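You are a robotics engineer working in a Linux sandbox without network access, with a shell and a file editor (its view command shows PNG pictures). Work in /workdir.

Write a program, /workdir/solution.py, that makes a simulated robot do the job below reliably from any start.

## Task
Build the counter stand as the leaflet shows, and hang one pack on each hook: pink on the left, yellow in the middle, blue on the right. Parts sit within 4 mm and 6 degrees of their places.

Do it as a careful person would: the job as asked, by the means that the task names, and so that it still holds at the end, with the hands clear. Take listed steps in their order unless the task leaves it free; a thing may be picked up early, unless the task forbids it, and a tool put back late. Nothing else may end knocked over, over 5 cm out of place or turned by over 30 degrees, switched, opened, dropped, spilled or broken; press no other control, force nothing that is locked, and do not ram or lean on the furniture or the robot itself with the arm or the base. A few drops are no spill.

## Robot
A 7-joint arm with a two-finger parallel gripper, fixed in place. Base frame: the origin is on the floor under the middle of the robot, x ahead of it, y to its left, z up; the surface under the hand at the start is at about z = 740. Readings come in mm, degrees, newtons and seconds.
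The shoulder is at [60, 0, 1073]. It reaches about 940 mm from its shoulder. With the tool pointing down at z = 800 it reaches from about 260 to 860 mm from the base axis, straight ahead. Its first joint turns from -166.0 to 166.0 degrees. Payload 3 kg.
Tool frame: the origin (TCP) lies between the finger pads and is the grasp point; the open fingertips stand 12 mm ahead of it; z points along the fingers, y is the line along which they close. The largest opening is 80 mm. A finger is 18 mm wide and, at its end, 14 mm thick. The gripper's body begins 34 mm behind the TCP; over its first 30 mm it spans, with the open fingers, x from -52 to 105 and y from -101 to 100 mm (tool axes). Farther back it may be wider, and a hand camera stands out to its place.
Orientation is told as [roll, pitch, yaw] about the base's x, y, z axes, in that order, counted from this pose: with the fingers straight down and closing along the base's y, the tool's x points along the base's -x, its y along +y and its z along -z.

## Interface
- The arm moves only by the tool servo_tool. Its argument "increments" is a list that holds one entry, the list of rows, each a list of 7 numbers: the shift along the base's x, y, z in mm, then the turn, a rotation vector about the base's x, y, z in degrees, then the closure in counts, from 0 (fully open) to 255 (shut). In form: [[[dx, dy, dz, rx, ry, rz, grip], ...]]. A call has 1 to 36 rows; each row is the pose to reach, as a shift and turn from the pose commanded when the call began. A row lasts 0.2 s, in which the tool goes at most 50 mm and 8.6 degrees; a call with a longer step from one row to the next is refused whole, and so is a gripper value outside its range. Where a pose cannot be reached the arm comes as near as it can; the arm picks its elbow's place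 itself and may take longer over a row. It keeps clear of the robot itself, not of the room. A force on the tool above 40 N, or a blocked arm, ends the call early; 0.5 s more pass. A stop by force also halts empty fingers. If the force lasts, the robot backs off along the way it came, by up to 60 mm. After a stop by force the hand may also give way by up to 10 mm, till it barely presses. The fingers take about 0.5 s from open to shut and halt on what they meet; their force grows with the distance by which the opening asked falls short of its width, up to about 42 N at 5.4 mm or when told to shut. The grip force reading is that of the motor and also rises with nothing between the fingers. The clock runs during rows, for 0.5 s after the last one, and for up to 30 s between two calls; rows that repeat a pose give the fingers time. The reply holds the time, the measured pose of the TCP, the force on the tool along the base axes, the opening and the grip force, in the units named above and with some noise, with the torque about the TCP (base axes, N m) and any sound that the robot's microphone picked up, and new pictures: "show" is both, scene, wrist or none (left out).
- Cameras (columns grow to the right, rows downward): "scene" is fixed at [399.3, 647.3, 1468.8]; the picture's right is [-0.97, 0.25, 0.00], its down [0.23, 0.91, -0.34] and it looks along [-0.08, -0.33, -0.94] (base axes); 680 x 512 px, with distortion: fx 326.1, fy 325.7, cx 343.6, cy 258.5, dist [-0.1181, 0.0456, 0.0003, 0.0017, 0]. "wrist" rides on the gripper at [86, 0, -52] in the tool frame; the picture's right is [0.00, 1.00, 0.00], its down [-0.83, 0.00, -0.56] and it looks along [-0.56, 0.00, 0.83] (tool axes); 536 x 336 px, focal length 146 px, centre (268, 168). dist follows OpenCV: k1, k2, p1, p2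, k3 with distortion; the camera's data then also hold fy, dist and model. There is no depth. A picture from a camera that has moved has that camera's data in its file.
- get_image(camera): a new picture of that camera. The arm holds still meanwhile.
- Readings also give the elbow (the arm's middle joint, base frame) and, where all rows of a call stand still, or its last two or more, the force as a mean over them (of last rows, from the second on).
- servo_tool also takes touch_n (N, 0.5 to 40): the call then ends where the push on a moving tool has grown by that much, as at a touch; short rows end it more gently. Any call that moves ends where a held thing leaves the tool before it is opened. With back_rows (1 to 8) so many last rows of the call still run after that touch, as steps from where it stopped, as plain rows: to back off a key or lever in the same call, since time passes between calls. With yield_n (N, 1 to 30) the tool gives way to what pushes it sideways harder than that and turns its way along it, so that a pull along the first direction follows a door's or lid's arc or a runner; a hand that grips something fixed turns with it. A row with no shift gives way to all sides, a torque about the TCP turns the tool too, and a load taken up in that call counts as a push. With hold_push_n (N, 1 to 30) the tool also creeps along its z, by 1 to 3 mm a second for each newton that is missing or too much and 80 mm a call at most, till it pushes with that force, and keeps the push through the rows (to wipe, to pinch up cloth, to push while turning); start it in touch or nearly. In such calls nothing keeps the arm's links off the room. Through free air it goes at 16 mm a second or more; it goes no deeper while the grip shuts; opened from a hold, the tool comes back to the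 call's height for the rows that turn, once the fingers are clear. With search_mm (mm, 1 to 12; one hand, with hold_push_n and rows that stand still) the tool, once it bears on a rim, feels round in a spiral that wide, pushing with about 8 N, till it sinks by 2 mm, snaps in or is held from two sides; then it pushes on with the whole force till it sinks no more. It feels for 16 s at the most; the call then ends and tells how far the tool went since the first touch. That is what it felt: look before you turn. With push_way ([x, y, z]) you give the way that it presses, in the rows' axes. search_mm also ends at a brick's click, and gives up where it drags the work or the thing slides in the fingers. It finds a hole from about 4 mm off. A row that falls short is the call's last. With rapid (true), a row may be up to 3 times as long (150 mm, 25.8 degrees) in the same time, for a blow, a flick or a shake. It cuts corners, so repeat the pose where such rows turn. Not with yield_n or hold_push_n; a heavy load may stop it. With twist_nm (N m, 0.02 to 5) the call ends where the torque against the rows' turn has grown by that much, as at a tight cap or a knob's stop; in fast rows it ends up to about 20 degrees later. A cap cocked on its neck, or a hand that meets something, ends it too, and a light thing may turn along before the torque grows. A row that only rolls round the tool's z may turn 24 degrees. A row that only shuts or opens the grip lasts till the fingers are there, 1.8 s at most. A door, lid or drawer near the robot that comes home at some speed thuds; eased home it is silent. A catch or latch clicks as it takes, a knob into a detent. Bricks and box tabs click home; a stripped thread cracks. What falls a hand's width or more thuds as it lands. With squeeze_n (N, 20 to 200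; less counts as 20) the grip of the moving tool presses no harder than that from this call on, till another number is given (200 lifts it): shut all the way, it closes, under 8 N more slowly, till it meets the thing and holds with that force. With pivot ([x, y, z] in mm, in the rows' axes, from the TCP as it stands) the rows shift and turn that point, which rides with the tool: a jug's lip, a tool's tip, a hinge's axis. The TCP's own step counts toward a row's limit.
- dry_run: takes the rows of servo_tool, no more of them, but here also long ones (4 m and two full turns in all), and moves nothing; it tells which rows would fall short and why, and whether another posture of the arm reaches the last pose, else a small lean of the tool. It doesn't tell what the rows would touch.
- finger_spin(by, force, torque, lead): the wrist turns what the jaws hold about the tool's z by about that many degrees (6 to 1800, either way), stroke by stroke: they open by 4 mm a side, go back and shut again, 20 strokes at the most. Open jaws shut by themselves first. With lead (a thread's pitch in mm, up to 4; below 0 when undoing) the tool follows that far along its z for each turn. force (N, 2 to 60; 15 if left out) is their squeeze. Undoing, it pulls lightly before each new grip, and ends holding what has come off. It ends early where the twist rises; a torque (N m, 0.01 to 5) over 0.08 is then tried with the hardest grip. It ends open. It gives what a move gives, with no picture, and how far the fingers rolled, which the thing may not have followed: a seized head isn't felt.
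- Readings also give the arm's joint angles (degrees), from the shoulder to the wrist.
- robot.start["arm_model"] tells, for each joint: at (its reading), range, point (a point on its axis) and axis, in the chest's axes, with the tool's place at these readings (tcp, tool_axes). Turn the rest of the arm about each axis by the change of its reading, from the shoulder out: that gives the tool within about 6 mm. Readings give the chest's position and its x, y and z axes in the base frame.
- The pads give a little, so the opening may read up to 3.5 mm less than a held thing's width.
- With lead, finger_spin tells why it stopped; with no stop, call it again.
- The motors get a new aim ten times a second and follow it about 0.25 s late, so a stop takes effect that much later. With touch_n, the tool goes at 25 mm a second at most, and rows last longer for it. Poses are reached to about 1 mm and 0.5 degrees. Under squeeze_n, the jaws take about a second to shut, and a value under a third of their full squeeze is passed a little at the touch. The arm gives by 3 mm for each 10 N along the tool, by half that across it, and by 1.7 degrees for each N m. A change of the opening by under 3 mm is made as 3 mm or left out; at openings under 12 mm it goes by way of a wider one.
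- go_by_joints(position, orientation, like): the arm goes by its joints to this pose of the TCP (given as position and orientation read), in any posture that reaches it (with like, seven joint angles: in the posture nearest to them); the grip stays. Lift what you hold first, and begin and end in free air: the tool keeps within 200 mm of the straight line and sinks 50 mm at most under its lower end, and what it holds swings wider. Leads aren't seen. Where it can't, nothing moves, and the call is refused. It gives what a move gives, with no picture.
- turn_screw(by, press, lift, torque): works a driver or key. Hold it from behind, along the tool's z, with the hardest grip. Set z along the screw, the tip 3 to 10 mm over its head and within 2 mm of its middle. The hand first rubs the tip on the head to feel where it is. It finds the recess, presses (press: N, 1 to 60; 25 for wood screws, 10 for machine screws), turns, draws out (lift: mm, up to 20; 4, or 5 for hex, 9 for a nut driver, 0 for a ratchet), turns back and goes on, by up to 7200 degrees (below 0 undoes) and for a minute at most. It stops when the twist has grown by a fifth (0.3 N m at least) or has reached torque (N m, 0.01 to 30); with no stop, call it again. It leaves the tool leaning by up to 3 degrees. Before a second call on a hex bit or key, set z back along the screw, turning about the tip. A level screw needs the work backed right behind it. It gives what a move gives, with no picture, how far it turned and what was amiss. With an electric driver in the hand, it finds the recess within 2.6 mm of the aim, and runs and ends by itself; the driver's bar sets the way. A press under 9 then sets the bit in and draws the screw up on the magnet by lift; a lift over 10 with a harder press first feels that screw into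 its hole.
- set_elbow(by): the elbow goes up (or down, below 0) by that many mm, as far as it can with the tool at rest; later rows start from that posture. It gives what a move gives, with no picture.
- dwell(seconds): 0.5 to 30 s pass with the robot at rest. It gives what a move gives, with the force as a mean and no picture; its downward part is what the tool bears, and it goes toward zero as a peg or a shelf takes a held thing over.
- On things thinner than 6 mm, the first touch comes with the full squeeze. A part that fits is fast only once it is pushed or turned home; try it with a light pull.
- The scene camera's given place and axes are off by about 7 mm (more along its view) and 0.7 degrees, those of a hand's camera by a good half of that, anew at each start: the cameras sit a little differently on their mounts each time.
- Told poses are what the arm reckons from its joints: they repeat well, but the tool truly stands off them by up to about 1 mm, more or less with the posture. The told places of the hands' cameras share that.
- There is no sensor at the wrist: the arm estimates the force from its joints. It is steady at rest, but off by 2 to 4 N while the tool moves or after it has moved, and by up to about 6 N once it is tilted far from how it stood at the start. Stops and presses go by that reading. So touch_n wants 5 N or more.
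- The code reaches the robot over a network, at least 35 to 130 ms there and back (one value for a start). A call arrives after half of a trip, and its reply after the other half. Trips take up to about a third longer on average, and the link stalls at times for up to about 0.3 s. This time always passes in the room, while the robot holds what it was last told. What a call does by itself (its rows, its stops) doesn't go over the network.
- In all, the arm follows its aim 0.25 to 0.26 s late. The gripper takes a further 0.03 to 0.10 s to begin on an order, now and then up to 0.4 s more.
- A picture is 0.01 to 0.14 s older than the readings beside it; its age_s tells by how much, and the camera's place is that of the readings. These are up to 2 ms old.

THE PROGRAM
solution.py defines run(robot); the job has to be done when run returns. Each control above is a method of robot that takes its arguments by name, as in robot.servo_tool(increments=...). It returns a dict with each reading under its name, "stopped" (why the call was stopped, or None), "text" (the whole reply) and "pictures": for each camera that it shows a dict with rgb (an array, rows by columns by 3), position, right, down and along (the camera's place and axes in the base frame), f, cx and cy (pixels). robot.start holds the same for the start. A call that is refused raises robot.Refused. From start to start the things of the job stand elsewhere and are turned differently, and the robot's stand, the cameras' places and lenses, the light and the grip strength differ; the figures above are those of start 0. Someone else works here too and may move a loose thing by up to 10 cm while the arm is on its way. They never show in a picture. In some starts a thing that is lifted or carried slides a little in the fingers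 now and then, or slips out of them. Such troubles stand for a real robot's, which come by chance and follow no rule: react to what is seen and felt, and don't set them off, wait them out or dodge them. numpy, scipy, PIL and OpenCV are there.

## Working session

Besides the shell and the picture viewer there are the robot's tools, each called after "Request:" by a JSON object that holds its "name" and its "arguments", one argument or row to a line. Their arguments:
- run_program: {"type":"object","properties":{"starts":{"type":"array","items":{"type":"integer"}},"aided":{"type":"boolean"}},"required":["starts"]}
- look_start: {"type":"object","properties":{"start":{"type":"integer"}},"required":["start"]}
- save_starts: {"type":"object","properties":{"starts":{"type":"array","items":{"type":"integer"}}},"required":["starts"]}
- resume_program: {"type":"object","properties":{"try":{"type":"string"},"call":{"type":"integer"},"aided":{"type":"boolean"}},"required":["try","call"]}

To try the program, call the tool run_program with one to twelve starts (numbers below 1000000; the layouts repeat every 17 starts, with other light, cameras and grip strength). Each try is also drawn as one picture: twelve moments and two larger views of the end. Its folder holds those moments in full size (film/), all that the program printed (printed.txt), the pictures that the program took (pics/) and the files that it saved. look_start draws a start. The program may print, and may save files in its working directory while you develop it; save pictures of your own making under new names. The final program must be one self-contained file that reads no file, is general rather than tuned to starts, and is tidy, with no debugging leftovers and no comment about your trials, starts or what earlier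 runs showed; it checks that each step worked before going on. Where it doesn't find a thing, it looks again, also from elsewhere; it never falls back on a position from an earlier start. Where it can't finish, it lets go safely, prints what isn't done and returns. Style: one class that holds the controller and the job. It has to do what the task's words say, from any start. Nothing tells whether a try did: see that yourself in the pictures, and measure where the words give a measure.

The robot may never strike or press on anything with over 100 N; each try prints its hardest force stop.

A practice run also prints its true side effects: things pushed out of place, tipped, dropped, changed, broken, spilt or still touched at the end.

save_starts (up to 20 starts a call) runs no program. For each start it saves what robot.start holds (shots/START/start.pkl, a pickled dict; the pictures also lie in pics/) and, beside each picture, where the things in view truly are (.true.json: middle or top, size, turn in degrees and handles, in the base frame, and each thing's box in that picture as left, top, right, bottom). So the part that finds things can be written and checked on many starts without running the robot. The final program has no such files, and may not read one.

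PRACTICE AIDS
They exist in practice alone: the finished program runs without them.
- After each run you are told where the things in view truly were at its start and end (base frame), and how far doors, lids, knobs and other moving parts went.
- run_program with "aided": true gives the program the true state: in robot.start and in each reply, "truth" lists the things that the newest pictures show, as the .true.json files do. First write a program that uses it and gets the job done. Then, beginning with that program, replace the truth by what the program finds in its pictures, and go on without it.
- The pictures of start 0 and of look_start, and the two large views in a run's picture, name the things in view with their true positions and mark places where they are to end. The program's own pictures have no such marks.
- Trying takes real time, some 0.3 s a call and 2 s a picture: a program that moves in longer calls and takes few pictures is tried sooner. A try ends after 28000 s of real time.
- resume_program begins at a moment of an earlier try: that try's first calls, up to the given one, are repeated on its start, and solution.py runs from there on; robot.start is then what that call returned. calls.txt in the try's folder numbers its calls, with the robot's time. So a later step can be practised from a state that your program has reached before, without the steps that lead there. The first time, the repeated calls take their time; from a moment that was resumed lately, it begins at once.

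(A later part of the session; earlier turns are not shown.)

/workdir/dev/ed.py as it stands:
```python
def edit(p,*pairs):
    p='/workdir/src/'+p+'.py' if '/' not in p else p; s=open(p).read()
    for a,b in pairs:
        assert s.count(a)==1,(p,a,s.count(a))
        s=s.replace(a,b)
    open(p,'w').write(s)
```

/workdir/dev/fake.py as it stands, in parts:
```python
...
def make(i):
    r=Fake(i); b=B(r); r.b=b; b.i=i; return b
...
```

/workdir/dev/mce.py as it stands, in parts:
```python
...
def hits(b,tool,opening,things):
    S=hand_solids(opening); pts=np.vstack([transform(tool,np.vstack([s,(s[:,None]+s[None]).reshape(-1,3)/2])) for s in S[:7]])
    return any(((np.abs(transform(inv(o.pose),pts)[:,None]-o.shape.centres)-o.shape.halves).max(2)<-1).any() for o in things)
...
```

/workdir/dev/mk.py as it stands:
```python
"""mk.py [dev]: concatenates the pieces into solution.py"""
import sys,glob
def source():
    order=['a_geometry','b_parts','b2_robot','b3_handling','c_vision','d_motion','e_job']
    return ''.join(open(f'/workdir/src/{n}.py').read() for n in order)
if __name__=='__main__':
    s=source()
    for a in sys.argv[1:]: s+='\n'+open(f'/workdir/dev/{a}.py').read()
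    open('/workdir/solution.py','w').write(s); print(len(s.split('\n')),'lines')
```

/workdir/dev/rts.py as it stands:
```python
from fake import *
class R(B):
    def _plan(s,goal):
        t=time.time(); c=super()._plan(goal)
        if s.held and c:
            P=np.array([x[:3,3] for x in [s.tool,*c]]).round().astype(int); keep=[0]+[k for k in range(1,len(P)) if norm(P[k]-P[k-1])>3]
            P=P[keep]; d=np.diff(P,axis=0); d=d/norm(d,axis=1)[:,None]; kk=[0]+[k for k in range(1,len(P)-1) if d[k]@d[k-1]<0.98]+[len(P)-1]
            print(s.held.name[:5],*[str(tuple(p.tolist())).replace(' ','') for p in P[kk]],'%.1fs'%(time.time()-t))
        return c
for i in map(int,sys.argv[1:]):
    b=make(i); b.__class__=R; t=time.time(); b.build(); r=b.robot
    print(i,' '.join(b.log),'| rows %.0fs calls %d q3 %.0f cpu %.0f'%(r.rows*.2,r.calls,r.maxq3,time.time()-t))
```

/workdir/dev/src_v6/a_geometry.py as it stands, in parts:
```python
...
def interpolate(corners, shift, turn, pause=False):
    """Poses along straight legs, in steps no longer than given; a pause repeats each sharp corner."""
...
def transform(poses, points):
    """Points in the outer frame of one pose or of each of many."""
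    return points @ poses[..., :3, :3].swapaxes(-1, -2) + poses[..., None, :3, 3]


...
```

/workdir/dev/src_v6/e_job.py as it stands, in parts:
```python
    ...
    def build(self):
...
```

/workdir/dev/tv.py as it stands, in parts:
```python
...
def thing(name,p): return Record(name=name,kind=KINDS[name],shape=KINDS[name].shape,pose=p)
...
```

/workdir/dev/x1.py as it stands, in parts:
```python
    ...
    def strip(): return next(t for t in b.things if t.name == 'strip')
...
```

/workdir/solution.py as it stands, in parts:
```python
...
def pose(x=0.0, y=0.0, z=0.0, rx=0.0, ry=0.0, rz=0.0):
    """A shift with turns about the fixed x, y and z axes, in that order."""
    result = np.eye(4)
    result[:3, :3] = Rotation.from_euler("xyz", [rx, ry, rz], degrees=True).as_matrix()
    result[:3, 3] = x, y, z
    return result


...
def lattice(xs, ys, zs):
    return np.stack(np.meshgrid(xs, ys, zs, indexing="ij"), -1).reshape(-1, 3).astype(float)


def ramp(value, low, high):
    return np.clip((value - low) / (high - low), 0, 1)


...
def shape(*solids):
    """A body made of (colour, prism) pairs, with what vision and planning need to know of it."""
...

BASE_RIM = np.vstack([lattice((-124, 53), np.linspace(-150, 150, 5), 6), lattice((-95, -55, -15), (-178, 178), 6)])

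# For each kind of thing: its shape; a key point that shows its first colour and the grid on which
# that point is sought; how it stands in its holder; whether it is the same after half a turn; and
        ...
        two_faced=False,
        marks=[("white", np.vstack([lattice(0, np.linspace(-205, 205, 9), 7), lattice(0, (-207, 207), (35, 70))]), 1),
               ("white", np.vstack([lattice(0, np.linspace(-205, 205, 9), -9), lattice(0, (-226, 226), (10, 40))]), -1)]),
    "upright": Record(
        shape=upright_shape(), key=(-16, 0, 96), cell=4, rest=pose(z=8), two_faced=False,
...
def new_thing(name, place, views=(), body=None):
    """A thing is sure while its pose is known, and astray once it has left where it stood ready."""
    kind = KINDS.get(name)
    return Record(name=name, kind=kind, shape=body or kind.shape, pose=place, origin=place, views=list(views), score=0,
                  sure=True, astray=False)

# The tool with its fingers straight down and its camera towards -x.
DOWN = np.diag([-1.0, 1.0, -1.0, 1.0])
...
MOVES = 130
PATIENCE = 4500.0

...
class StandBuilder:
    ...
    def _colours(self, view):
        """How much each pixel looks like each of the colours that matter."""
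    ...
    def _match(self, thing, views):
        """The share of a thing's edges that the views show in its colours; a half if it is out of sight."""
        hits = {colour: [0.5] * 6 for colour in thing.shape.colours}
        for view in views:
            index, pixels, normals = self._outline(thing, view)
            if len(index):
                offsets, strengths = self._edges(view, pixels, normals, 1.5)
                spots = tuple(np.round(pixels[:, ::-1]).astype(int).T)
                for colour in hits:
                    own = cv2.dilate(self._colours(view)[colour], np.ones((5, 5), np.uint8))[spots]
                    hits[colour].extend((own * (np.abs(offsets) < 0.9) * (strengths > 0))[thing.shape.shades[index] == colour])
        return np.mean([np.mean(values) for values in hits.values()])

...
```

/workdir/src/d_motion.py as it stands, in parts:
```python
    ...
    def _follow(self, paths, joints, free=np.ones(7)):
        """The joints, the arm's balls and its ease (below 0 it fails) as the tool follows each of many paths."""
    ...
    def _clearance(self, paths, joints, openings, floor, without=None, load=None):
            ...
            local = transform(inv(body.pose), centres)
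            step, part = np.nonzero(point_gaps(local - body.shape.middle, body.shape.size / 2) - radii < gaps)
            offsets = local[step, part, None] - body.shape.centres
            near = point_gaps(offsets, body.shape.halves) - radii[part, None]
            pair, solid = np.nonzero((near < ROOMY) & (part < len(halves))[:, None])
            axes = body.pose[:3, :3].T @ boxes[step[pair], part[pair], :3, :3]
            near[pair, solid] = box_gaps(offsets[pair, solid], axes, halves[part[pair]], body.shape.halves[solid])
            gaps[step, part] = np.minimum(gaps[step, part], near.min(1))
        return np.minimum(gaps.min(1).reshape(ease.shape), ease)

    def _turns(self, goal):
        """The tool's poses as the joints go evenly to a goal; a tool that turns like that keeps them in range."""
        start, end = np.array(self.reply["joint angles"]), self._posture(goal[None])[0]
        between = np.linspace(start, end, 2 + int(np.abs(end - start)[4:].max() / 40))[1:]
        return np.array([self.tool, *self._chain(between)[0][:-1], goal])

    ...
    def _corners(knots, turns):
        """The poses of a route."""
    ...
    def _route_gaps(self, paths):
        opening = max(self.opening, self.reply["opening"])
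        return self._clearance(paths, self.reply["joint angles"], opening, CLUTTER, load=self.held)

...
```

```bash
cd /workdir/dev; ./py <<'E'
from ed import edit
edit('d_motion',('''last = (far, by, bz) if height < bz''','''last = ((2 * far + bx) / 3, by, bz) if height < bz'''))
E
OMP_NUM_THREADS=1 python3 rts.py 0 3 | grep -v '^upr\|^The' & OMP_NUM_THREADS=1 python3 rts.py 6 9 | grep -v '^upr\|^The' > /tmp/r6.txt; wait; cat /tmp/r6.txt
```

```text
strip (-92,335,100) (-92,335,110) (-165,335,135) (-165,30,135) (-99,30,105) (-99,30,95) 1.0s
bar (-75,235,76) (-75,235,86) (-165,235,330) (-165,3,330) (-37,3,160) (-37,3,150) 1.6s
hook (-11,-305,105) (-11,-305,115) (-115,-305,299) (-115,-85,299) (-14,-85,189) (-14,-85,179) 1.1s
hook (-11,-345,105) (-11,-345,175) (-165,-345,179) (-165,85,179) (-14,85,179) 1.3s
hook (-11,-265,105) (-11,-265,175) (-165,-265,179) (-165,0,179) (-14,0,179) 1.2s
blue (-131,-299,152) (-131,-299,162) (-165,-299,222) (-165,-64,222) (-88,-64,159) (-88,-64,149) 0.8s
pink (-131,-421,152) (-131,-421,162) (-165,-421,222) (-165,64,222) (-88,64,159) (-88,64,149) 0.9s
yello (-131,-261,152) (-131,-261,162) (-165,-261,222) (-165,-21,222) (-88,-21,159) (-88,-21,149) 0.7s
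bar (-69,285,75) (-69,285,85) (-165,285,195) (-165,3,195) (-122,3,272) (-37,3,272) 1.6s
hook (-11,-425,105) (-11,-425,115) (-165,-425,175) (-165,-85,175) (-115,-85,301) (-14,-85,301) 0.9s
hook (-11,-385,105) (-11,-385,115) (-115,-385,301) (-115,85,301) (-14,85,301) 1.1s
hook (-11,-225,105) (-11,-225,115) (-165,-225,225) (-165,0,225) (-115,0,301) (-14,0,301) 1.0s
blue (-189,-219,152) (-189,-219,222) (-165,-219,222) (-165,-64,222) (-139,-64,271) (-88,-64,271) 0.6s
pink (-189,-341,152) (-189,-341,222) (-165,-341,222) (-165,64,222) (-139,64,271) (-88,64,271) 0.9s
yello (-189,-421,152) (-189,-421,162) (-165,-421,222) (-165,-21,222) (-139,-21,271) (-88,-21,271) 0.9s
heade (-76,386,113) (-76,386,377) (2,0,377) 1.8s
0 up:0 up:0 st:3 !5 ba:1 ho:2 ho:2 ho:1 bl:9 pi:9 ye:9 ba:7(t0r-11) !3 ho:1 ho:1 ho:4 bl:9 pi:9 ye:9 he:0 | rows 536s calls 235 q3 46 cpu 31
strip (-121,316,101) (-121,316,171) (-165,316,341) (-165,30,341) (-99,30,165) (-99,30,95) 1.2s
bar (-76,235,76) (-76,235,86) (-165,235,390) (-165,3,390) (-37,3,160) (-37,3,150) 1.7s
hook (-11,-305,105) (-11,-305,115) (-115,-305,299) (-115,-85,299) (-14,-85,189) (-14,-85,179) 1.1s
hook (-11,-345,105) (-11,-345,115) (-115,-345,299) (-115,85,299) (-14,85,189) (-14,85,179) 1.3s
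hook (-11,-265,105) (-11,-265,115) (-115,-265,299) (-115,0,299) (-14,0,189) (-14,0,179) 1.2s
blue (-131,-299,152) (-131,-299,162) (-165,-299,222) (-165,-64,222) (-88,-64,159) (-88,-64,149) 0.7s
pink (-131,-421,152) (-165,-421,332) (-165,64,332) (-88,64,159) (-88,64,149) 1.0s
yello (-131,-261,152) (-131,-261,162) (-165,-261,272) (-165,-21,272) (-88,-21,159) (-88,-21,149) 0.7s
bar (-54,285,85) (-54,285,95) (-165,285,351) (-165,-19,351) (-37,-19,291) (-37,-19,281) 1.6s
hook (-11,-425,105) (-11,-425,115) (-165,-425,225) (-165,-85,225) (-115,-85,301) (-14,-85,301) 1.0s
hook (-11,-385,105) (-11,-385,115) (-115,-385,301) (-115,85,301) (-14,85,301) 1.1s
hook (-11,-225,105) (-11,-225,115) (-165,-225,225) (-165,0,225) (-115,0,301) (-14,0,301) 1.0s
blue (-189,-219,152) (-189,-219,271) (-165,-219,271) (-165,-64,271) (-88,-64,271) 0.7s
pink (-189,-341,152) (-189,-341,271) (-88,64,271) 0.9s
yello (-189,-421,152) (-189,-421,162) (-165,-421,271) (-165,-21,271) (-88,-21,271) 0.9s
heade (-74,386,113) (-74,386,123) (-115,386,293) (-115,0,293) (-76,0,377) (2,0,377) 1.7s
3 up:0 up:0 st:3 ba:0 ho:2 ho:2 ho:1 bl:9 pi:9 ye:9 ba:5(t2r-6) ho:1 ho:1 ho:4 bl:9 pi:9 ye:9 he:0 | rows 548s calls 236 q3 40 cpu 34
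strip (-112,316,99) (-112,316,169) (-165,316,339) (-165,30,339) (-99,30,165) (-99,30,95) 1.0s
bar (-76,252,75) (-76,252,85) (-165,252,330) (-165,3,330) (-37,3,160) (-37,3,150) 1.5s
hook (-11,-305,105) (-11,-305,179) (-165,-305,179) (-165,-85,179) (-14,-85,179) 1.0s
hook (-11,-345,105) (-11,-345,175) (-165,-345,179) (-165,85,179) (-14,85,179) 1.3s
hook (-11,-385,105) (-11,-385,175) (-165,-385,179) (-165,0,179) (-14,0,179) 1.1s
blue (-131,-299,152) (-131,-299,162) (-165,-299,222) (-165,-64,222) (-88,-64,159) (-88,-64,149) 0.7s
pink (-131,-421,152) (-131,-421,162) (-165,-421,222) (-165,64,222) (-88,64,159) (-88,64,149) 0.9s
yello (-131,-261,152) (-131,-261,162) (-165,-261,222) (-165,-21,222) (-88,-21,159) (-88,-21,149) 0.7s
bar (-58,490,76) (-58,490,146) (-165,490,281) (-165,-19,281) (-37,-19,281) 1.7s
hook (-11,-425,105) (-11,-425,115) (-165,-425,175) (-165,-85,175) (-115,-85,301) (-14,-85,301) 0.9s
hook (-11,-265,105) (-11,-265,115) (-165,-265,225) (-165,85,225) (-115,85,301) (-14,85,301) 0.9s
hook (-11,-225,105) (-11,-225,115) (-165,-225,225) (-165,0,225) (-115,0,301) (-14,0,301) 0.9s
blue (-189,-219,152) (-189,-219,271) (-165,-219,271) (-165,-64,271) (-88,-64,271) 0.6s
pink (-189,-341,152) (-189,-341,162) (-165,-341,271) (-165,64,271) (-88,64,271) 0.9s
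yello (-189,-421,152) (-189,-421,162) (-165,-421,222) (-165,-21,222) (-139,-21,271) (-88,-21,271) 0.8s
heade (-82,369,116) (-82,369,126) (-165,369,296) (-165,0,296) (-109,0,377) (2,0,377) 1.7s
6 up:0 up:0 st:4(t1r-6) ba:0 ho:2 ho:2 ho:0 bl:9 pi:9 ye:9 ba:2 ho:1 ho:2 ho:4 bl:9 pi:9 ye:9 he:0 | rows 547s calls 234 q3 44 cpu 29
strip (-107,291,96) (-107,291,106) (-220,291,131) (-220,30,131) (-99,30,105) (-99,30,95) 1.0s
bar (-96,204,77) (-96,204,112) (-220,204,112) (-220,-19,112) (-159,-19,159) (-37,-19,159) 1.7s
hook (-11,-305,105) (-11,-305,115) (-165,-305,249) (-165,-85,249) (-14,-85,189) (-14,-85,179) 1.1s
hook (-11,-265,105) (-11,-265,175) (-165,-265,179) (-165,85,179) (-14,85,179) 1.3s
hook (-11,-345,105) (-11,-345,175) (-165,-345,179) (-165,0,179) (-14,0,179) 1.1s
blue (-131,-299,152) (-131,-299,162) (-165,-299,222) (-165,-64,222) (-88,-64,159) (-88,-64,149) 0.7s
pink (-131,-421,152) (-131,-421,162) (-165,-421,222) (-165,64,222) (-88,64,159) (-88,64,149) 0.9s
yello (-131,-261,152) (-131,-261,162) (-165,-261,222) (-165,-21,222) (-88,-21,159) (-88,-21,149) 0.7s
bar (-102,490,76) (-102,490,146) (-165,490,146) (-165,25,146) (-122,25,281) (-37,25,281) 1.6s
hook (-11,-385,105) (-11,-385,115) (-165,-385,175) (-165,-85,175) (-115,-85,301) (-14,-85,301) 0.9s
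hook (-11,-225,105) (-11,-225,115) (-165,-225,225) (-165,85,225) (-115,85,301) (-14,85,301) 1.1s
hook (-11,-425,105) (-11,-425,115) (-165,-425,225) (-165,0,225) (-115,0,301) (-14,0,301) 1.1s
blue (-189,-219,152) (-189,-219,162) (-220,-219,188) (-220,-64,188) (-176,-64,271) (-88,-64,271) 0.7s
pink (-189,-341,152) (-189,-341,162) (-220,-341,188) (-220,64,188) (-176,64,271) (-88,64,271) 0.9s
yello (-189,-421,152) (-189,-421,162) (-165,-421,222) (-165,-21,222) (-139,-21,271) (-88,-21,271) 0.9s
heade (-74,367,111) (-74,367,121) (-220,367,146) (-220,0,146) (-146,0,377) (2,0,377) 1.6s
9 up:0 up:0 st:3 ba:3 ho:2 ho:4 ho:0 bl:9 pi:9 ye:9 ba:2 ho:1 ho:3 ho:1 bl:8 pi:9 ye:9 he:0 | rows 560s calls 244 q3 57 cpu 30
```

```bash
cd /workdir/dev; cat > rt2.py <<'E'
from fake import *
class Stop(BaseException): pass
class R(B):
    def _plan(s,goal):
        if s.held and s.held.name=='hook':
            turns=s._turns(goal); (ax,ay,az),(bx,by,bz)=turns[[0,-1],:3,3]
            print('shoulder',transform(inv(s.frame),s.arm.points[1:2]), s.arm.low, s.arm.high)
            for x in (-140,-165):
              for h in (150,179):
                kn=np.array([(ax,ay,az,0),(ax,ay,h,0),(x,ay,h,0),(x,by,h,1),(bx,by,bz,1),(bx,by,bz,1)])
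                p=interpolate(s._corners(kn,turns),20,7); g=s._route_gaps([p])[0]
                q,_,e=s._follow(p[None],np.array([s.reply['joint angles']]))
                print(x,h,g.round().astype(int).tolist()); print('   ease',e[0].min().round(),q[0,e[0].argmin()].round())
            raise Stop()
        return super()._plan(goal)
for i in map(int,sys.argv[1:]):
    b=make(i); b.__class__=R
    try: b.build()
    except Stop: pass
E
OMP_NUM_THREADS=1 python3 rt2.py 0 3
```

```text
shoulder [[-597.7    7.2  332.9]] [-164.  -99. -100.   36. -164.    0. -209.] [164.  99. 100. 174. 164. 179. 119.]
-140 150 [17, 20, 20, 20, 20, 17, 12, 12, 13, 12, 12, 12, 12, 13, 13, 13, 13, 14, 12, 10, 8, 7, 7, 8, 9, 10, 10, 10, 10]
   ease 7.0 [ 29.   5.   8. 144. -36.  34. 112.]
-140 179 [17, 20, 20, 20, 20, 20, 20, 20, 20, 20, 20, 20, 20, 20, 20, 20, 20, 19, 18, 16, 14, 12, 11, 10, 10, 10, 11, 11, 10, 10]
   ease 10.0 [ 27.   6.  11. 137. -32.  40. 109.]
-165 150 [17, 20, 20, 20, 20, 15, 12, 12, 13, 12, 12, 13, 13, 13, 13, 13, 13, 13, 14, 12, 10, 8, 6, 7, 8, 8, 9, 10, 10, 10, 10]
   ease 6.0 [ 28.   1.   8. 148. -37.  33. 113.]
-165 179 [17, 20, 20, 20, 20, 20, 20, 20, 20, 20, 20, 20, 20, 20, 20, 20, 20, 20, 20, 19, 17, 15, 13, 11, 11, 10, 10, 10, 10, 11, 10, 10]
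   ease 10.0 [ 27.   8.  12. 134. -33.  41. 109.]
shoulder [[-530.2   50.2  333. ]] [-164.  -99. -100.   36. -164.    0. -209.] [164.  99. 100. 174. 164. 179. 119.]
-140 150 [17, 20, 20, 20, 20, 17, 12, 12, 13, 12, 12, 12, 12, 13, 13, 13, 13, 16, 15, 15, 13, 11, 12, 12, 12, 13, 13, 10, 10]
   ease 11.0 [-26.  -3.   9. 155. -40.  28. 108.]
-140 179 [17, 20, 20, 20, 20, 20, 20, 20, 20, 20, 20, 19, 19, 19, 20, 19, 18, 17, 16, 15, 14, 14, 13, 16, 16, 15, 15, 14, 10, 10]
   ease 13.0 [-29.  -8.  13. 155. -32.  32. 102.]
-165 150 [17, 20, 20, 20, 20, 15, 12, 12, 13, 12, 12, 13, 13, 13, 13, 13, 13, 13, 13, 12, 12, 11, 10, 12, 12, 13, 13, 13, 13, 10, 10]
   ease 10.0 [-28.  -7.   9. 159. -40.  27. 107.]
-165 179 [17, 20, 20, 20, 20, 20, 20, 20, 20, 20, 19, 18, 17, 18, 18, 17, 16, 15, 14, 13, 12, 11, 11, 10, 12, 15, 16, 15, 15, 14, 10, 10]
   ease 10.0 [-30. -12.  13. 160. -31.  31. 100.]
```

```bash
cd /workdir/dev; ./py <<'E'
from ed import edit
edit('d_motion',('''        return np.minimum(gaps.min(1).reshape(ease.shape), ease)''','''        return np.minimum(gaps.min(1).reshape(ease.shape), np.maximum(ease, 2 * ease - 6))'''))
E
OMP_NUM_THREADS=1 python3 rts.py 0 1 2 3 4 5 6 7 > /tmp/r5.txt & OMP_NUM_THREADS=1 python3 rts.py 8 9 10 12 13 14 15 16 > /tmp/r6.txt; wait; grep -h '^[0-9]' /tmp/r5.txt /tmp/r6.txt; grep -h '^hook' /tmp/r5.txt /tmp/r6.txt | awk '{s=""; for(i=2;i<NF;i++){gsub(/[()]/,"",$i); split($i,a,","); if(a[1]<-100) s=s" "a[1]","int(a[3]/10)*10}; print s}' | sort | uniq -c | sort -rn
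```

```text
0 up:0 up:0 st:3 ba:1 ho:2 ho:2 ho:1 bl:9 pi:9 ye:9 ba:7(t0r-11) ho:1 ho:1 ho:4 bl:9 pi:9 ye:9 he:0 | rows 542s calls 237 q3 40 cpu 31
1 up:0 up:0 st:12(t1r-17) ba:1 ho:2 ho:2 ho:1 bl:9 pi:9 ye:9 ba:6(t2r11) ho:1 ho:1 ho:4 bl:9 pi:9 ye:9 he:0 | rows 543s calls 237 q3 40 cpu 30
2 up:0 up:0 st:4 ba:0 ho:2 ho:2 ho:1 bl:9 pi:9 ye:9 ba:9 ho:1 ho:1 ho:4 bl:9 pi:9 ye:9 he:0 | rows 552s calls 241 q3 56 cpu 33
3 up:0 up:0 st:3 !6 ba:0 ho:2 ho:2 ho:1 bl:9 pi:9 ye:9 ba:5(t2r-6) ho:1 ho:1 ho:4 bl:9 pi:9 ye:9 he:0 | rows 540s calls 234 q3 41 cpu 33
4 up:0 up:0 st:2 ba:0 ho:4 ho:2 ho:0 bl:9 pi:9 ye:9 ba:7(t2r11) ho:1 ho:2 ho:4 bl:9 pi:9 ye:9 he:0 | rows 556s calls 239 q3 38 cpu 31
5 up:0 up:0 st:3 ba:0 ho:2 ho:2 ho:1 bl:9 pi:9 ye:9 ba:0 ho:1 ho:1 ho:4 bl:9 pi:9 ye:9 he:0 | rows 532s calls 232 q3 44 cpu 31
6 up:0 up:0 st:4(t1r-6) !6 ba:0 ho:2 ho:2 ho:0 bl:9 pi:9 ye:9 ba:2 ho:1 ho:2 ho:4 bl:9 pi:9 ye:9 he:0 | rows 544s calls 234 q3 45 cpu 30
7 up:0 up:0 st:4 ba:1 ho:2 ho:2 ho:1 bl:9 pi:9 ye:9 ba:7(t1r-11) ho:1 ho:1 ho:4 bl:8 pi:9 ye:9 he:0 | rows 542s calls 236 q3 41 cpu 33
8 up:0 up:0 st:0 ba:0 ho:2 ho:2 ho:1 bl:9 pi:9 ye:9 ba:10(t1r-11) ho:1 ho:1 ho:4 bl:9 pi:9 ye:9 he:0 | rows 542s calls 237 q3 46 cpu 31
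9 up:0 up:0 st:3 ba:3 ho:2 ho:4 ho:0 bl:9 pi:9 ye:9 ba:2 ho:1 ho:3 ho:1 bl:8 pi:9 ye:9 he:0 | rows 558s calls 244 q3 50 cpu 29
10 up:0 up:0 st:4 ba:2 ho:2 ho:2 ho:1 bl:9 pi:9 ye:9 ba:2 ho:1 ho:1 ho:4 bl:9 pi:9 ye:9 he:0 | rows 537s calls 234 q3 41 cpu 30
12 ba:11 ->[-210, 10, 0] L4 up:0 up:0 st:4 ba:2(t0) ho:2 ho:4 ho:0 bl:9 pi:9 ye:9 ba:7(t1r11) ho:1 ho:6 !3 ho:2 bl:8 pi:9 ye:9 he:0 | rows 592s calls 254 q3 43 cpu 36
13 ba:6 ->[-180, 10, 0] L4 up:0 up:0 st:3(t0r-6) ba:3(t0) ho:2 ho:2 ho:1 bl:9 pi:9 ye:9 ba:0 ho:1 ho:1 ho:4 bl:9 pi:9 ye:9 he:0 | rows 585s calls 252 q3 34 cpu 35
14 up:0 up:0 he:13 ->[-240, -170, 0] L4 L4 st:0(t0) ba:1 ho:2 ho:2 ho:1 bl:9 pi:9 ye:9 ba:4 ho:1 ho:1 ho:4 bl:9 pi:9 ye:9 he:1(t12) | rows 600s calls 256 q3 42 cpu 40
15 up:0 up:0 st:3 ba:0 ho:2 ho:4 ho:0 bl:9 pi:9 ye:9 ba:2 ho:1 ho:6 !3 ho:2 bl:8 pi:9 ye:9 he:0 | rows 547s calls 238 q3 40 cpu 31
16 ba:7 ->[-210, 10, 0] L4 up:0 up:0 st:12(t1r-17) ba:4(t12) ho:2 ho:2 ho:1 bl:9 pi:9 ye:9 ba:0 ho:1 ho:1 ho:4 bl:9 pi:9 ye:9 he:0 | rows 582s calls 252 q3 44 cpu 36
     43  -165,170 -165,170
     28  -165,220 -165,220 -115,300
     15  -165,170 -165,170 -115,300
      5  -115,300 -115,300
      4  -115,290 -115,290
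      1  -165,240 -165,240
```

```bash
cd /workdir/dev; python3 mk.py; awk 'length>120{print FILENAME": "FNR": "length": "$0}' ../src/*.py; python3 -m pycodestyle --max-line-length=120 ../solution.py 2>&1 | head; python3 -m pyflakes ../solution.py 2>&1 | head
```

```text
1953 lines
../src/b3_handling.py: 116: 122: SWINGS = [pose(), *(pose(rx=roll) for roll in (-2.5, 2.5, -5, 5, -8, 8)), *(pose(ry=pitch) for pitch in (-6, 6, -14, 14))]
../src/b_parts.py: 100: 122:                ("white", np.vstack([lattice(0, np.linspace(-205, 205, 9), -9), lattice(0, (-226, 226), (10, 40))]), -1)]),
../src/c_vision.py: 71: 122:             table = ramp(np.hypot(red - self.table_tint[0], blue - self.table_tint[2]) / norm(self.table_tint), 0.6, 0.35)
../src/c_vision.py: 356: 127:                     hits[colour].extend((own * (np.abs(offsets) < 0.9) * (strengths > 0))[thing.shape.shades[index] == colour])
python3.13: No module named pycodestyle
python3.13: No module named pyflakes
```

```bash
cd /workdir/dev; ./py <<'E'
from ed import edit
edit('b3_handling',('''SWINGS = [pose(), *(pose(rx=roll) for roll in (-2.5, 2.5, -5, 5, -8, 8)), *(pose(ry=pitch) for pitch in (-6, 6, -14, 14))]
''','''SWINGS = [pose(rx=roll) for roll in (0, -2.5, 2.5, -5, 5, -8, 8)] + [pose(ry=pitch) for pitch in (-6, 6, -14, 14)]
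'''),('PATIENCE = 4500.0','PATIENCE = 5400.0'))
edit('b_parts',('''        marks=[("white", np.vstack([lattice(0, np.linspace(-205, 205, 9), 7), lattice(0, (-207, 207), (35, 70))]), 1),
               ("white", np.vstack([lattice(0, np.linspace(-205, 205, 9), -9), lattice(0, (-226, 226), (10, 40))]), -1)]),
''','''        marks=[("white", np.vstack([lattice(0, LEAFLET_FOOT, 7), lattice(0, (-207, 207), (35, 70))]), 1),
               ("white", np.vstack([lattice(0, LEAFLET_FOOT, -9), lattice(0, (-226, 226), (10, 40))]), -1)]),
'''),('''(-178, 178), 6)])
''','''(-178, 178), 6)])
LEAFLET_FOOT = np.linspace(-205, 205, 9)
'''),('''                  sure=True, astray=False)
''','''                  sure=True, astray=False)

'''))
edit('c_vision',('''            table = ramp(np.hypot(red - self.table_tint[0], blue - self.table_tint[2]) / norm(self.table_tint), 0.6, 0.35)
''','''            off_table = np.hypot(red - self.table_tint[0], blue - self.table_tint[2]) / norm(self.table_tint)
            table = ramp(off_table, 0.6, 0.35)
'''),('''                spots = tuple(np.round(pixels[:, ::-1]).astype(int).T)
                for colour in hits:
                    own = cv2.dilate(self._colours(view)[colour], np.ones((5, 5), np.uint8))[spots]
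                    hits[colour].extend((own * (np.abs(offsets) < 0.9) * (strengths > 0))[thing.shape.shades[index] == colour])
''','''                spots, met = tuple(np.round(pixels[:, ::-1]).astype(int).T), (np.abs(offsets) < 0.9) & (strengths > 0)
                for colour in hits:
                    own = cv2.dilate(self._colours(view)[colour], np.ones((5, 5), np.uint8))[spots]
                    hits[colour].extend((own * met)[thing.shape.shades[index] == colour])
'''))
E
python3 mk.py; awk 'length>120{print FILENAME": "FNR": "length}' ../solution.py
cat > lint.py <<'E'
import ast,re,sys
src=open('/workdir/solution.py').read(); t=ast.parse(src); L=src.split('\n')
# unused names
defs=[n.name for n in ast.walk(t) if isinstance(n,ast.FunctionDef)]+[x.id for n in t.body if isinstance(n,ast.Assign) for x in n.targets if isinstance(x,ast.Name)]
for d in defs:
    if len(re.findall(r'\b'+d+r'\b',src))<2: print('unused',d)
for a in set(re.findall(r'self\.(\w+)',src)):
    if len(re.findall(r'\.'+a+r'\b',src))<2 and a not in defs: print('attr',a)
for f in ast.walk(t):
    if isinstance(f,ast.FunctionDef):
        st={n.id for n in ast.walk(f) if isinstance(n,ast.Name) and isinstance(n.ctx,ast.Store)}|{a.arg for a in f.args.args}; ld={n.id for n in ast.walk(f) if isinstance(n,ast.Name) and isinstance(n.ctx,ast.Load)}
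        if st-ld-{'_'}: print(f.name,'unused local',st-ld-{'_'})
for a,b in zip(t.body,t.body[1:]):
    if isinstance(a,(ast.FunctionDef,ast.ClassDef)) or isinstance(b,(ast.FunctionDef,ast.ClassDef)):
        n=sum(not l.strip() for l in L[a.end_lineno:b.lineno-1])
        if n!=2: print('blank',a.end_lineno,n)
for i in range(2,len(L)):
    if not L[i-1] and not L[i-2] and L[i].startswith(' '): print('double blank',i)
E
python3 lint.py; python3 mk.py log
```

```text
1956 lines
unused run
unused __init__
double blank 647
double blank 1057
2051 lines
```

```bash
cd /workdir/dev; python3 mk.py >/dev/null; sed -n '643,649p;1053,1059p' ../solution.py; python3 - <<'E'
for n in ('b3_handling','c_vision'):
    p=f'/workdir/src/{n}.py'; s=open(p).read(); print(repr(s[-30:]),repr(s[:20]))
E
```

```text
        self.opening, self.held, self.held_width, self.grip = 80.0, None, 0.0, np.eye(4)
        self.hand = None
        self.mishap, self.inspected = None, False


    # ------------------------------------------------------------------ pictures

                self.eye = eye @ from_twist(state[6:])
                for view in views:
                    self._aim(view)


    # ------------------------------------------------------------------ the arm's model

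'elf.inspected = None, False\n\n\n' '\n# A grasp: the tool'
'             self._aim(view)\n\n' '    # --------------'
```

```bash
cd /workdir/dev; python3 - <<'E'
p='/workdir/src/b3_handling.py'; s=open(p).read().rstrip('\n')+'\n\n'; open(p,'w').write(s)
p='/workdir/src/c_vision.py'; s=open(p).read().rstrip('\n')+'\n'; open(p,'w').write(s)
E
python3 mk.py; python3 lint.py; python3 mk.py log
```

```text
1954 lines
unused run
unused __init__
2049 lines
```

Request:
{"name": "run_program", "arguments": {
  "starts": [204,211,213,215,216,217,218,220]
}}

```text
start 204: the program ran to its end; ended at 723 s after 329 calls; force stops 0; side effects: none; picture: runs/025_start204/film.png
truly, at the start (base frame, mm): stand upright middle [707.0, 282.0, 890.0], turned -45.0 degrees; stand upright middle [764.0, 226.0, 890.0], turned -45.0 degrees; notched bar middle [270.0, 531.0, 759.0], turned 45.0 degrees; display hook middle [622.0, 233.0, 781.0], turned -45.0 degrees; hair clip pack middle [581.0, 58.0, 794.0], turned -45.0 degrees; display hook middle [650.0, 204.0, 781.0], turned -45.0 degrees; hair band pack middle [638.0, 1.0, 794.0], turned -45.0 degrees; display hook middle [678.0, 176.0, 781.0], turned -45.0 degrees; hair pin pack middle [525.0, 114.0, 794.0], turned -45.0 degrees; notched bar middle [234.0, 566.0, 759.0], turned 45.0 degrees; display hook middle [707.0, 148.0, 781.0], turned -45.0 degrees; hair clip pack middle [679.0, 42.0, 794.0], turned -45.0 degrees; display hook middle [735.0, 119.0, 781.0], turned -45.0 degrees; hair band pack middle [566.0, 155.0, 794.0], turned -45.0 degrees; display hook middle [763.0, 91.0, 781.0], turned -45.0 degrees; hair pin pack middle [622.0, 99.0, 794.0], turned -45.0 degrees
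truly, at the end (base frame, mm): stand upright middle [384.0, 511.0, 896.0], turned -45.0 degrees; stand upright middle [582.0, 313.0, 896.0], turned -45.0 degrees; notched bar middle [480.0, 408.0, 858.0], turned -45.0 degrees; display hook middle [460.0, 387.0, 984.0], turned -45.0 degrees; hair clip pack middle [395.0, 444.0, 930.0], turned -45.0 degrees; display hook middle [460.0, 388.0, 862.0], turned -45.0 degrees; hair band pack middle [455.0, 383.0, 930.0], turned -45.0 degrees; display hook middle [520.0, 328.0, 862.0], turned -45.0 degrees; hair pin pack middle [516.0, 323.0, 930.0], turned -45.0 degrees; notched bar middle [479.0, 406.0, 980.0], turned -45.0 degrees; display hook middle [400.0, 449.0, 862.0], turned -45.0 degrees; hair clip pack middle [395.0, 445.0, 808.0], turned -45.0 degrees; display hook middle [399.0, 447.0, 984.0], turned -45.0 degrees; hair band pack middle [456.0, 384.0, 808.0], turned -45.0 degrees; display hook middle [520.0, 326.0, 984.0], turned -45.0 degrees; hair pin pack middle [516.0, 323.0, 808.0], turned -45.0 degrees
The stand is built and the packs hang on their hooks.
real 786 cpu 67 calls 330

start 211: the program ran to its end; ended at 758 s after 337 calls; force stops 0; side effects: none; picture: runs/025_start211/film.png
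truly, at the start (base frame, mm): stand upright middle [778.0, 283.0, 890.0], turned -45.0 degrees; stand upright middle [834.0, 226.0, 890.0], turned -45.0 degrees; notched bar middle [340.0, 531.0, 759.0], turned 45.0 degrees; display hook middle [692.0, 233.0, 781.0], turned -45.0 degrees; hair clip pack middle [652.0, 58.0, 794.0], turned -45.0 degrees; display hook middle [721.0, 204.0, 781.0], turned -45.0 degrees; hair band pack middle [709.0, 1.0, 794.0], turned -45.0 degrees; display hook middle [749.0, 176.0, 781.0], turned -45.0 degrees; hair pin pack middle [595.0, 115.0, 794.0], turned -45.0 degrees; notched bar middle [305.0, 566.0, 759.0], turned 45.0 degrees; display hook middle [777.0, 148.0, 781.0], turned -45.0 degrees; hair clip pack middle [750.0, 42.0, 794.0], turned -45.0 degrees; display hook middle [805.0, 120.0, 781.0], turned -45.0 degrees; hair band pack middle [636.0, 156.0, 794.0], turned -45.0 degrees; display hook middle [834.0, 91.0, 781.0], turned -45.0 degrees; hair pin pack middle [693.0, 99.0, 794.0], turned -45.0 degrees
truly, at the end (base frame, mm): stand upright middle [455.0, 511.0, 896.0], turned -45.0 degrees; stand upright middle [653.0, 313.0, 896.0], turned -45.0 degrees; notched bar middle [550.0, 408.0, 858.0], turned -45.0 degrees; display hook middle [530.0, 387.0, 984.0], turned -45.0 degrees; hair clip pack middle [466.0, 444.0, 930.0], turned -45.0 degrees; display hook middle [530.0, 389.0, 862.0], turned -45.0 degrees; hair band pack middle [527.0, 383.0, 930.0], turned -45.0 degrees; display hook middle [591.0, 329.0, 862.0], turned -45.0 degrees; hair pin pack middle [588.0, 322.0, 930.0], turned -45.0 degrees; notched bar middle [549.0, 406.0, 980.0], turned -45.0 degrees; display hook middle [470.0, 449.0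, 862.0], turned -45.0 degrees; hair clip pack middle [466.0, 445.0, 808.0], turned -45.0 degrees; display hook middle [470.0, 447.0, 984.0], turned -45.0 degrees; hair band pack middle [526.0, 386.0, 808.0], turned -45.0 degrees; display hook middle [590.0, 326.0, 984.0], turned -45.0 degrees; hair pin pack middle [586.0, 325.0, 808.0], turned -45.0 degrees
The stand is built and the packs hang on their hooks.
real 789 cpu 70 calls 338

start 213: the program ran to its end; ended at 804 s after 359 calls; force stops 0; side effects: none; picture: runs/025_start213/film.png
truly, at the start (base frame, mm): stand upright middle [778.0, 353.0, 890.0], turned -45.0 degrees; stand upright middle [834.0, 297.0, 890.0], turned -45.0 degrees; notched bar middle [333.0, 549.0, 751.0], turned 43.0 degrees; display hook middle [692.0, 303.0, 781.0], turned -45.0 degrees; hair clip pack middle [652.0, 129.0, 794.0], turned -45.0 degrees; display hook middle [721.0, 275.0, 781.0], turned -45.0 degrees; hair band pack middle [709.0, 72.0, 794.0], turned -45.0 degrees; display hook middle [749.0, 247.0, 781.0], turned -45.0 degrees; hair pin pack middle [595.0, 185.0, 794.0], turned -45.0 degrees; notched bar middle [122.0, 777.0, 751.0], turned -131.0 degrees; display hook middle [777.0, 218.0, 781.0], turned -45.0 degrees; hair clip pack middle [750.0, 113.0, 794.0], turned -45.0 degrees; display hook middle [806.0, 190.0, 781.0], turned -45.0 degrees; hair band pack middle [636.0, 226.0, 794.0], turned -45.0 degrees; display hook middle [834.0, 162.0, 781.0], turned -45.0 degrees; hair pin pack middle [693.0, 170.0, 794.0], turned -45.0 degrees
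truly, at the end (base frame, mm): stand upright middle [455.0, 582.0, 896.0], turned -45.0 degrees; stand upright middle [653.0, 384.0, 896.0], turned -45.0 degrees; notched bar middle [549.0, 479.0, 858.0], turned -45.0 degrees; display hook middle [470.0, 518.0, 984.0], turned -45.0 degrees; hair clip pack middle [465.0, 515.0, 930.0], turned -45.0 degrees; display hook middle [470.0, 520.0, 862.0], turned -45.0 degrees; hair band pack middle [526.0, 453.0, 930.0], turned -45.0 degrees; hair pin pack middle [587.0, 394.0, 930.0], turned -45.0 degrees; notched bar middle [549.0, 477.0, 980.0], turned 135.0 degrees; display hook middle [530.0, 460.0, 862.0], turned -45.0 degrees; hair clip pack middle [465.0, 517.0, 808.0], turned -45.0 degrees; display hook middle [590.0, 397.0, 984.0], turned -45.0 degrees; hair band pack middle [525.0, 457.0, 808.0], turned -45.0 degrees; display hook middle [530.0, 458.0, 984.0], turned -45.0 degrees; hair pin pack middle [589.0, 393.0, 808.0], turned -36.0 degrees; price strip middle [490.0, 418.0, 772.0], turned -45.0 degrees
The stand is built and the packs hang on their hooks.
real 846 cpu 72 calls 360

start 215: the program ran to its end; ended at 730 s after 340 calls; force stops 0; side effects: none; picture: runs/025_start215/film.png
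truly, at the start (base frame, mm): stand upright middle [742.0, 176.0, 890.0], turned -45.0 degrees; stand upright middle [799.0, 120.0, 890.0], turned -45.0 degrees; notched bar middle [305.0, 425.0, 759.0], turned 45.0 degrees; display hook middle [657.0, 127.0, 781.0], turned -45.0 degrees; hair clip pack middle [617.0, -48.0, 794.0], turned -45.0 degrees; display hook middle [685.0, 98.0, 781.0], turned -45.0 degrees; hair band pack middle [673.0, -105.0, 794.0], turned -45.0 degrees; display hook middle [714.0, 70.0, 781.0], turned -45.0 degrees; hair pin pack middle [560.0, 8.0, 794.0], turned -45.0 degrees; notched bar middle [270.0, 460.0, 759.0], turned 45.0 degrees; display hook middle [742.0, 42.0, 781.0], turned -45.0 degrees; hair clip pack middle [714.0, -64.0, 794.0], turned -45.0 degrees; display hook middle [770.0, 13.0, 781.0], turned -45.0 degrees; hair band pack middle [601.0, 49.0, 794.0], turned -45.0 degrees; display hook middle [798.0, -15.0, 781.0], turned -45.0 degrees; hair pin pack middle [658.0, -7.0, 794.0], turned -45.0 degrees
truly, at the end (base frame, mm): stand upright middle [419.0, 405.0, 896.0], turned -45.0 degrees; stand upright middle [617.0, 207.0, 896.0], turned -45.0 degrees; notched bar middle [514.0, 302.0, 858.0], turned -45.0 degrees; display hook middle [494.0, 281.0, 984.0], turned -45.0 degrees; hair clip pack middle [429.0, 338.0, 930.0], turned -45.0 degrees; display hook middle [434.0, 341.0, 984.0], turned -45.0 degrees; hair band pack middle [491.0, 278.0, 930.0], turned -45.0 degrees; display hook middle [554.0, 223.0, 862.0], turned -45.0 degrees; hair pin pack middle [551.0, 217.0, 930.0], turned -45.0 degrees; notched bar middle [514.0, 301.0, 980.0], turned -45.0 degrees; display hook middle [434.0, 343.0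, 862.0], turned -45.0 degrees; hair clip pack middle [429.0, 338.0, 808.0], turned -44.0 degrees; display hook middle [495.0, 283.0, 862.0], turned -45.0 degrees; hair band pack middle [490.0, 279.0, 808.0], turned -44.0 degrees; display hook middle [554.0, 221.0, 984.0], turned -45.0 degrees; hair pin pack middle [551.0, 219.0, 808.0], turned -45.0 degrees
The stand is built and the packs hang on their hooks.
real 772 cpu 71 calls 341

start 216: the program ran to its end; ended at 953 s after 429 calls; force stops 0; side effects: none; picture: runs/025_start216/film.png
truly, at the start (base frame, mm): stand upright middle [813.0, 247.0, 890.0], turned -45.0 degrees; stand upright middle [870.0, 191.0, 890.0], turned -45.0 degrees; notched bar middle [571.0, 502.0, 756.0], turned -44.0 degrees; display hook middle [728.0, 197.0, 781.0], turned -45.0 degrees; hair clip pack middle [687.0, 22.0, 794.0], turned -45.0 degrees; display hook middle [756.0, 169.0, 781.0], turned -45.0 degrees; hair band pack middle [744.0, -34.0, 794.0], turned -45.0 degrees; display hook middle [784.0, 141.0, 781.0], turned -45.0 degrees; hair pin pack middle [631.0, 79.0, 794.0], turned -45.0 degrees; notched bar middle [340.0, 531.0, 759.0], turned 45.0 degrees; display hook middle [813.0, 112.0, 781.0], turned -45.0 degrees; hair clip pack middle [785.0, 7.0, 794.0], turned -45.0 degrees; display hook middle [841.0, 84.0, 781.0], turned -45.0 degrees; hair band pack middle [672.0, 120.0, 794.0], turned -45.0 degrees; display hook middle [869.0, 56.0, 781.0], turned -45.0 degrees; hair pin pack middle [728.0, 63.0, 794.0], turned -45.0 degrees
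truly, at the end (base frame, mm): stand upright middle [490.0, 476.0, 896.0], turned -45.0 degrees; stand upright middle [689.0, 278.0, 896.0], turned -45.0 degrees; notched bar middle [585.0, 373.0, 858.0], turned -45.0 degrees; display hook middle [504.0, 413.0, 984.0], turned -45.0 degrees; hair clip pack middle [500.0, 409.0, 930.0], turned -45.0 degrees; display hook middle [506.0, 413.0, 862.0], turned -45.0 degrees; hair band pack middle [560.0, 350.0, 930.0], turned -45.0 degrees; display hook middle [626.0, 294.0, 862.0], turned -45.0 degrees; hair pin pack middle [621.0, 289.0, 930.0], turned -45.0 degrees; notched bar middle [584.0, 372.0, 980.0], turned -45.0 degrees; display hook middle [566.0, 354.0, 862.0], turned -45.0 degrees; hair clip pack middle [501.0, 409.0, 808.0], turned -45.0 degrees; display hook middle [625.0, 293.0, 984.0], turned -45.0 degrees; hair band pack middle [562.0, 350.0, 808.0], turned -45.0 degrees; display hook middle [564.0, 353.0, 984.0], turned -45.0 degrees; hair pin pack middle [622.0, 289.0, 808.0], turned -45.0 degrees
The stand is built and the packs hang on their hooks.
real 929 cpu 92 calls 430 #101 the bar is no longer where it was #188 the hook slipped out of the fingers

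start 217: the program ran to its end; ended at 780 s after 357 calls; force stops 0; side effects: none; picture: runs/025_start217/film.png
truly, at the start (base frame, mm): stand upright middle [742.0, 247.0, 890.0], turned -45.0 degrees; stand upright middle [799.0, 191.0, 890.0], turned -45.0 degrees; notched bar middle [617.0, 436.0, 751.0], turned -41.0 degrees; display hook middle [657.0, 197.0, 781.0], turned -45.0 degrees; hair clip pack middle [617.0, 23.0, 794.0], turned -45.0 degrees; display hook middle [685.0, 169.0, 781.0], turned -45.0 degrees; hair band pack middle [673.0, -34.0, 794.0], turned -45.0 degrees; display hook middle [714.0, 141.0, 781.0], turned -45.0 degrees; hair pin pack middle [560.0, 79.0, 794.0], turned -45.0 degrees; notched bar middle [289.0, 508.0, 759.0], turned 46.0 degrees; display hook middle [742.0, 112.0, 781.0], turned -45.0 degrees; hair clip pack middle [714.0, 7.0, 794.0], turned -45.0 degrees; display hook middle [770.0, 84.0, 781.0], turned -45.0 degrees; hair band pack middle [601.0, 120.0, 794.0], turned -45.0 degrees; display hook middle [798.0, 56.0, 781.0], turned -45.0 degrees; hair pin pack middle [658.0, 63.0, 794.0], turned -45.0 degrees
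truly, at the end (base frame, mm): stand upright middle [419.0, 476.0, 896.0], turned -45.0 degrees; stand upright middle [617.0, 278.0, 896.0], turned -45.0 degrees; notched bar middle [514.0, 373.0, 858.0], turned -45.0 degrees; display hook middle [495.0, 351.0, 984.0], turned -45.0 degrees; hair clip pack middle [431.0, 409.0, 930.0], turned -46.0 degrees; display hook middle [495.0, 353.0, 862.0], turned -45.0 degrees; hair band pack middle [490.0, 348.0, 930.0], turned -45.0 degrees; display hook middle [555.0, 293.0, 862.0], turned -45.0 degrees; hair pin pack middle [551.0, 289.0, 930.0], turned -45.0 degrees; notched bar middle [514.0, 371.0, 980.0], turned -45.0 degrees; display hook middle [435.0, 414.0, 862.0], turned -45.0 degrees; hair clip pack middle [430.0, 410.0, 808.0], turned -45.0 degrees; display hook middle [435.0, 411.0, 984.0], turned -45.0 degrees; hair band pack middle [493.0, 351.0, 808.0], turned -45.0 degrees; display hook middle [554.0, 292.0, 984.0], turned -45.0 degrees; hair pin pack middle [552.0, 288.0, 808.0], turned -45.0 degrees
The stand is built and the packs hang on their hooks.
real 808 cpu 77 calls 358

start 218: the program ran to its end; ended at 1263 s after 564 calls; force stops 0; side effects: none; picture: runs/025_start218/film.png
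truly, at the start (base frame, mm): stand upright middle [672.0, 247.0, 890.0], turned -45.0 degrees; stand upright middle [728.0, 191.0, 890.0], turned -45.0 degrees; notched bar middle [293.0, 264.0, 751.0], turned -22.0 degrees; display hook middle [586.0, 197.0, 781.0], turned -45.0 degrees; hair clip pack middle [546.0, 23.0, 794.0], turned -45.0 degrees; display hook middle [615.0, 169.0, 781.0], turned -45.0 degrees; hair band pack middle [602.0, -34.0, 794.0], turned -45.0 degrees; display hook middle [643.0, 141.0, 781.0], turned -45.0 degrees; hair pin pack middle [489.0, 79.0, 794.0], turned -45.0 degrees; notched bar middle [194.0, 554.0, 759.0], turned 47.0 degrees; display hook middle [671.0, 113.0, 781.0], turned -45.0 degrees; hair clip pack middle [643.0, 7.0, 794.0], turned -45.0 degrees; display hook middle [699.0, 84.0, 781.0], turned -45.0 degrees; hair band pack middle [530.0, 120.0, 794.0], turned -45.0 degrees; display hook middle [728.0, 56.0, 781.0], turned -45.0 degrees; hair pin pack middle [587.0, 64.0, 794.0], turned -45.0 degrees
truly, at the end (base frame, mm): stand upright middle [349.0, 476.0, 896.0], turned -45.0 degrees; stand upright middle [547.0, 278.0, 896.0], turned -45.0 degrees; notched bar middle [444.0, 372.0, 858.0], turned -45.0 degrees; display hook middle [423.0, 352.0, 984.0], turned -45.0 degrees; hair clip pack middle [359.0, 410.0, 930.0], turned -45.0 degrees; display hook middle [365.0, 413.0, 862.0], turned -45.0 degrees; hair band pack middle [418.0, 349.0, 930.0], turned -45.0 degrees; display hook middle [362.0, 413.0, 984.0], turned -45.0 degrees; hair pin pack middle [479.0, 290.0, 930.0], turned -45.0 degrees; notched bar middle [442.0, 372.0, 980.0], turned -45.0 degrees; display hook middle [425.0, 353.0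, 862.0], turned -45.0 degrees; hair clip pack middle [360.0, 411.0, 808.0], turned -45.0 degrees; display hook middle [485.0, 293.0, 862.0], turned -45.0 degrees; hair band pack middle [422.0, 349.0, 808.0], turned -45.0 degrees; display hook middle [483.0, 292.0, 984.0], turned -45.0 degrees; hair pin pack middle [481.0, 288.0, 808.0], turned -46.0 degrees
The stand is built and the packs hang on their hooks.
real 1070 cpu 139 calls 565 #185 the bar is no longer in its place #301 the hook slipped out of the fingers

start 220: the program ran to its end; ended at 817 s after 368 calls; force stops 0; side effects: none; picture: runs/025_start220/film.png
truly, at the start (base frame, mm): stand upright middle [742.0, 247.0, 890.0], turned -45.0 degrees; stand upright middle [799.0, 191.0, 890.0], turned -45.0 degrees; notched bar middle [381.0, 526.0, 751.0], turned 48.0 degrees; display hook middle [657.0, 197.0, 781.0], turned -45.0 degrees; hair clip pack middle [617.0, 23.0, 794.0], turned -45.0 degrees; display hook middle [685.0, 169.0, 781.0], turned -45.0 degrees; hair band pack middle [673.0, -34.0, 794.0], turned -45.0 degrees; display hook middle [714.0, 141.0, 781.0], turned -45.0 degrees; hair pin pack middle [560.0, 79.0, 794.0], turned -45.0 degrees; notched bar middle [279.0, 517.0, 759.0], turned 46.0 degrees; display hook middle [742.0, 113.0, 781.0], turned -45.0 degrees; hair clip pack middle [714.0, 7.0, 794.0], turned -45.0 degrees; display hook middle [770.0, 84.0, 781.0], turned -45.0 degrees; hair band pack middle [601.0, 120.0, 794.0], turned -45.0 degrees; display hook middle [798.0, 56.0, 781.0], turned -45.0 degrees; hair pin pack middle [658.0, 64.0, 794.0], turned -45.0 degrees
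truly, at the end (base frame, mm): stand upright middle [419.0, 476.0, 896.0], turned -45.0 degrees; stand upright middle [617.0, 278.0, 896.0], turned -45.0 degrees; notched bar middle [515.0, 373.0, 858.0], turned -45.0 degrees; display hook middle [494.0, 352.0, 984.0], turned -45.0 degrees; hair clip pack middle [430.0, 409.0, 930.0], turned -45.0 degrees; display hook middle [495.0, 353.0, 862.0], turned -45.0 degrees; hair band pack middle [490.0, 349.0, 930.0], turned -45.0 degrees; display hook middle [555.0, 293.0, 862.0], turned -45.0 degrees; hair pin pack middle [551.0, 289.0, 930.0], turned -45.0 degrees; notched bar middle [513.0, 372.0, 980.0], turned -45.0 degrees; display hook middle [435.0, 414.0, 862.0], turned -45.0 degrees; hair clip pack middle [430.0, 410.0, 808.0], turned -45.0 degrees; display hook middle [434.0, 413.0, 984.0], turned -45.0 degrees; hair band pack middle [491.0, 350.0, 808.0], turned -45.0 degrees; display hook middle [554.0, 292.0, 984.0], turned -45.0 degrees; hair pin pack middle [551.0, 288.0, 808.0], turned -45.0 degrees
The stand is built and the packs hang on their hooks.
real 869 cpu 80 calls 369 #30 the fingers met something on their way to the bar
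```

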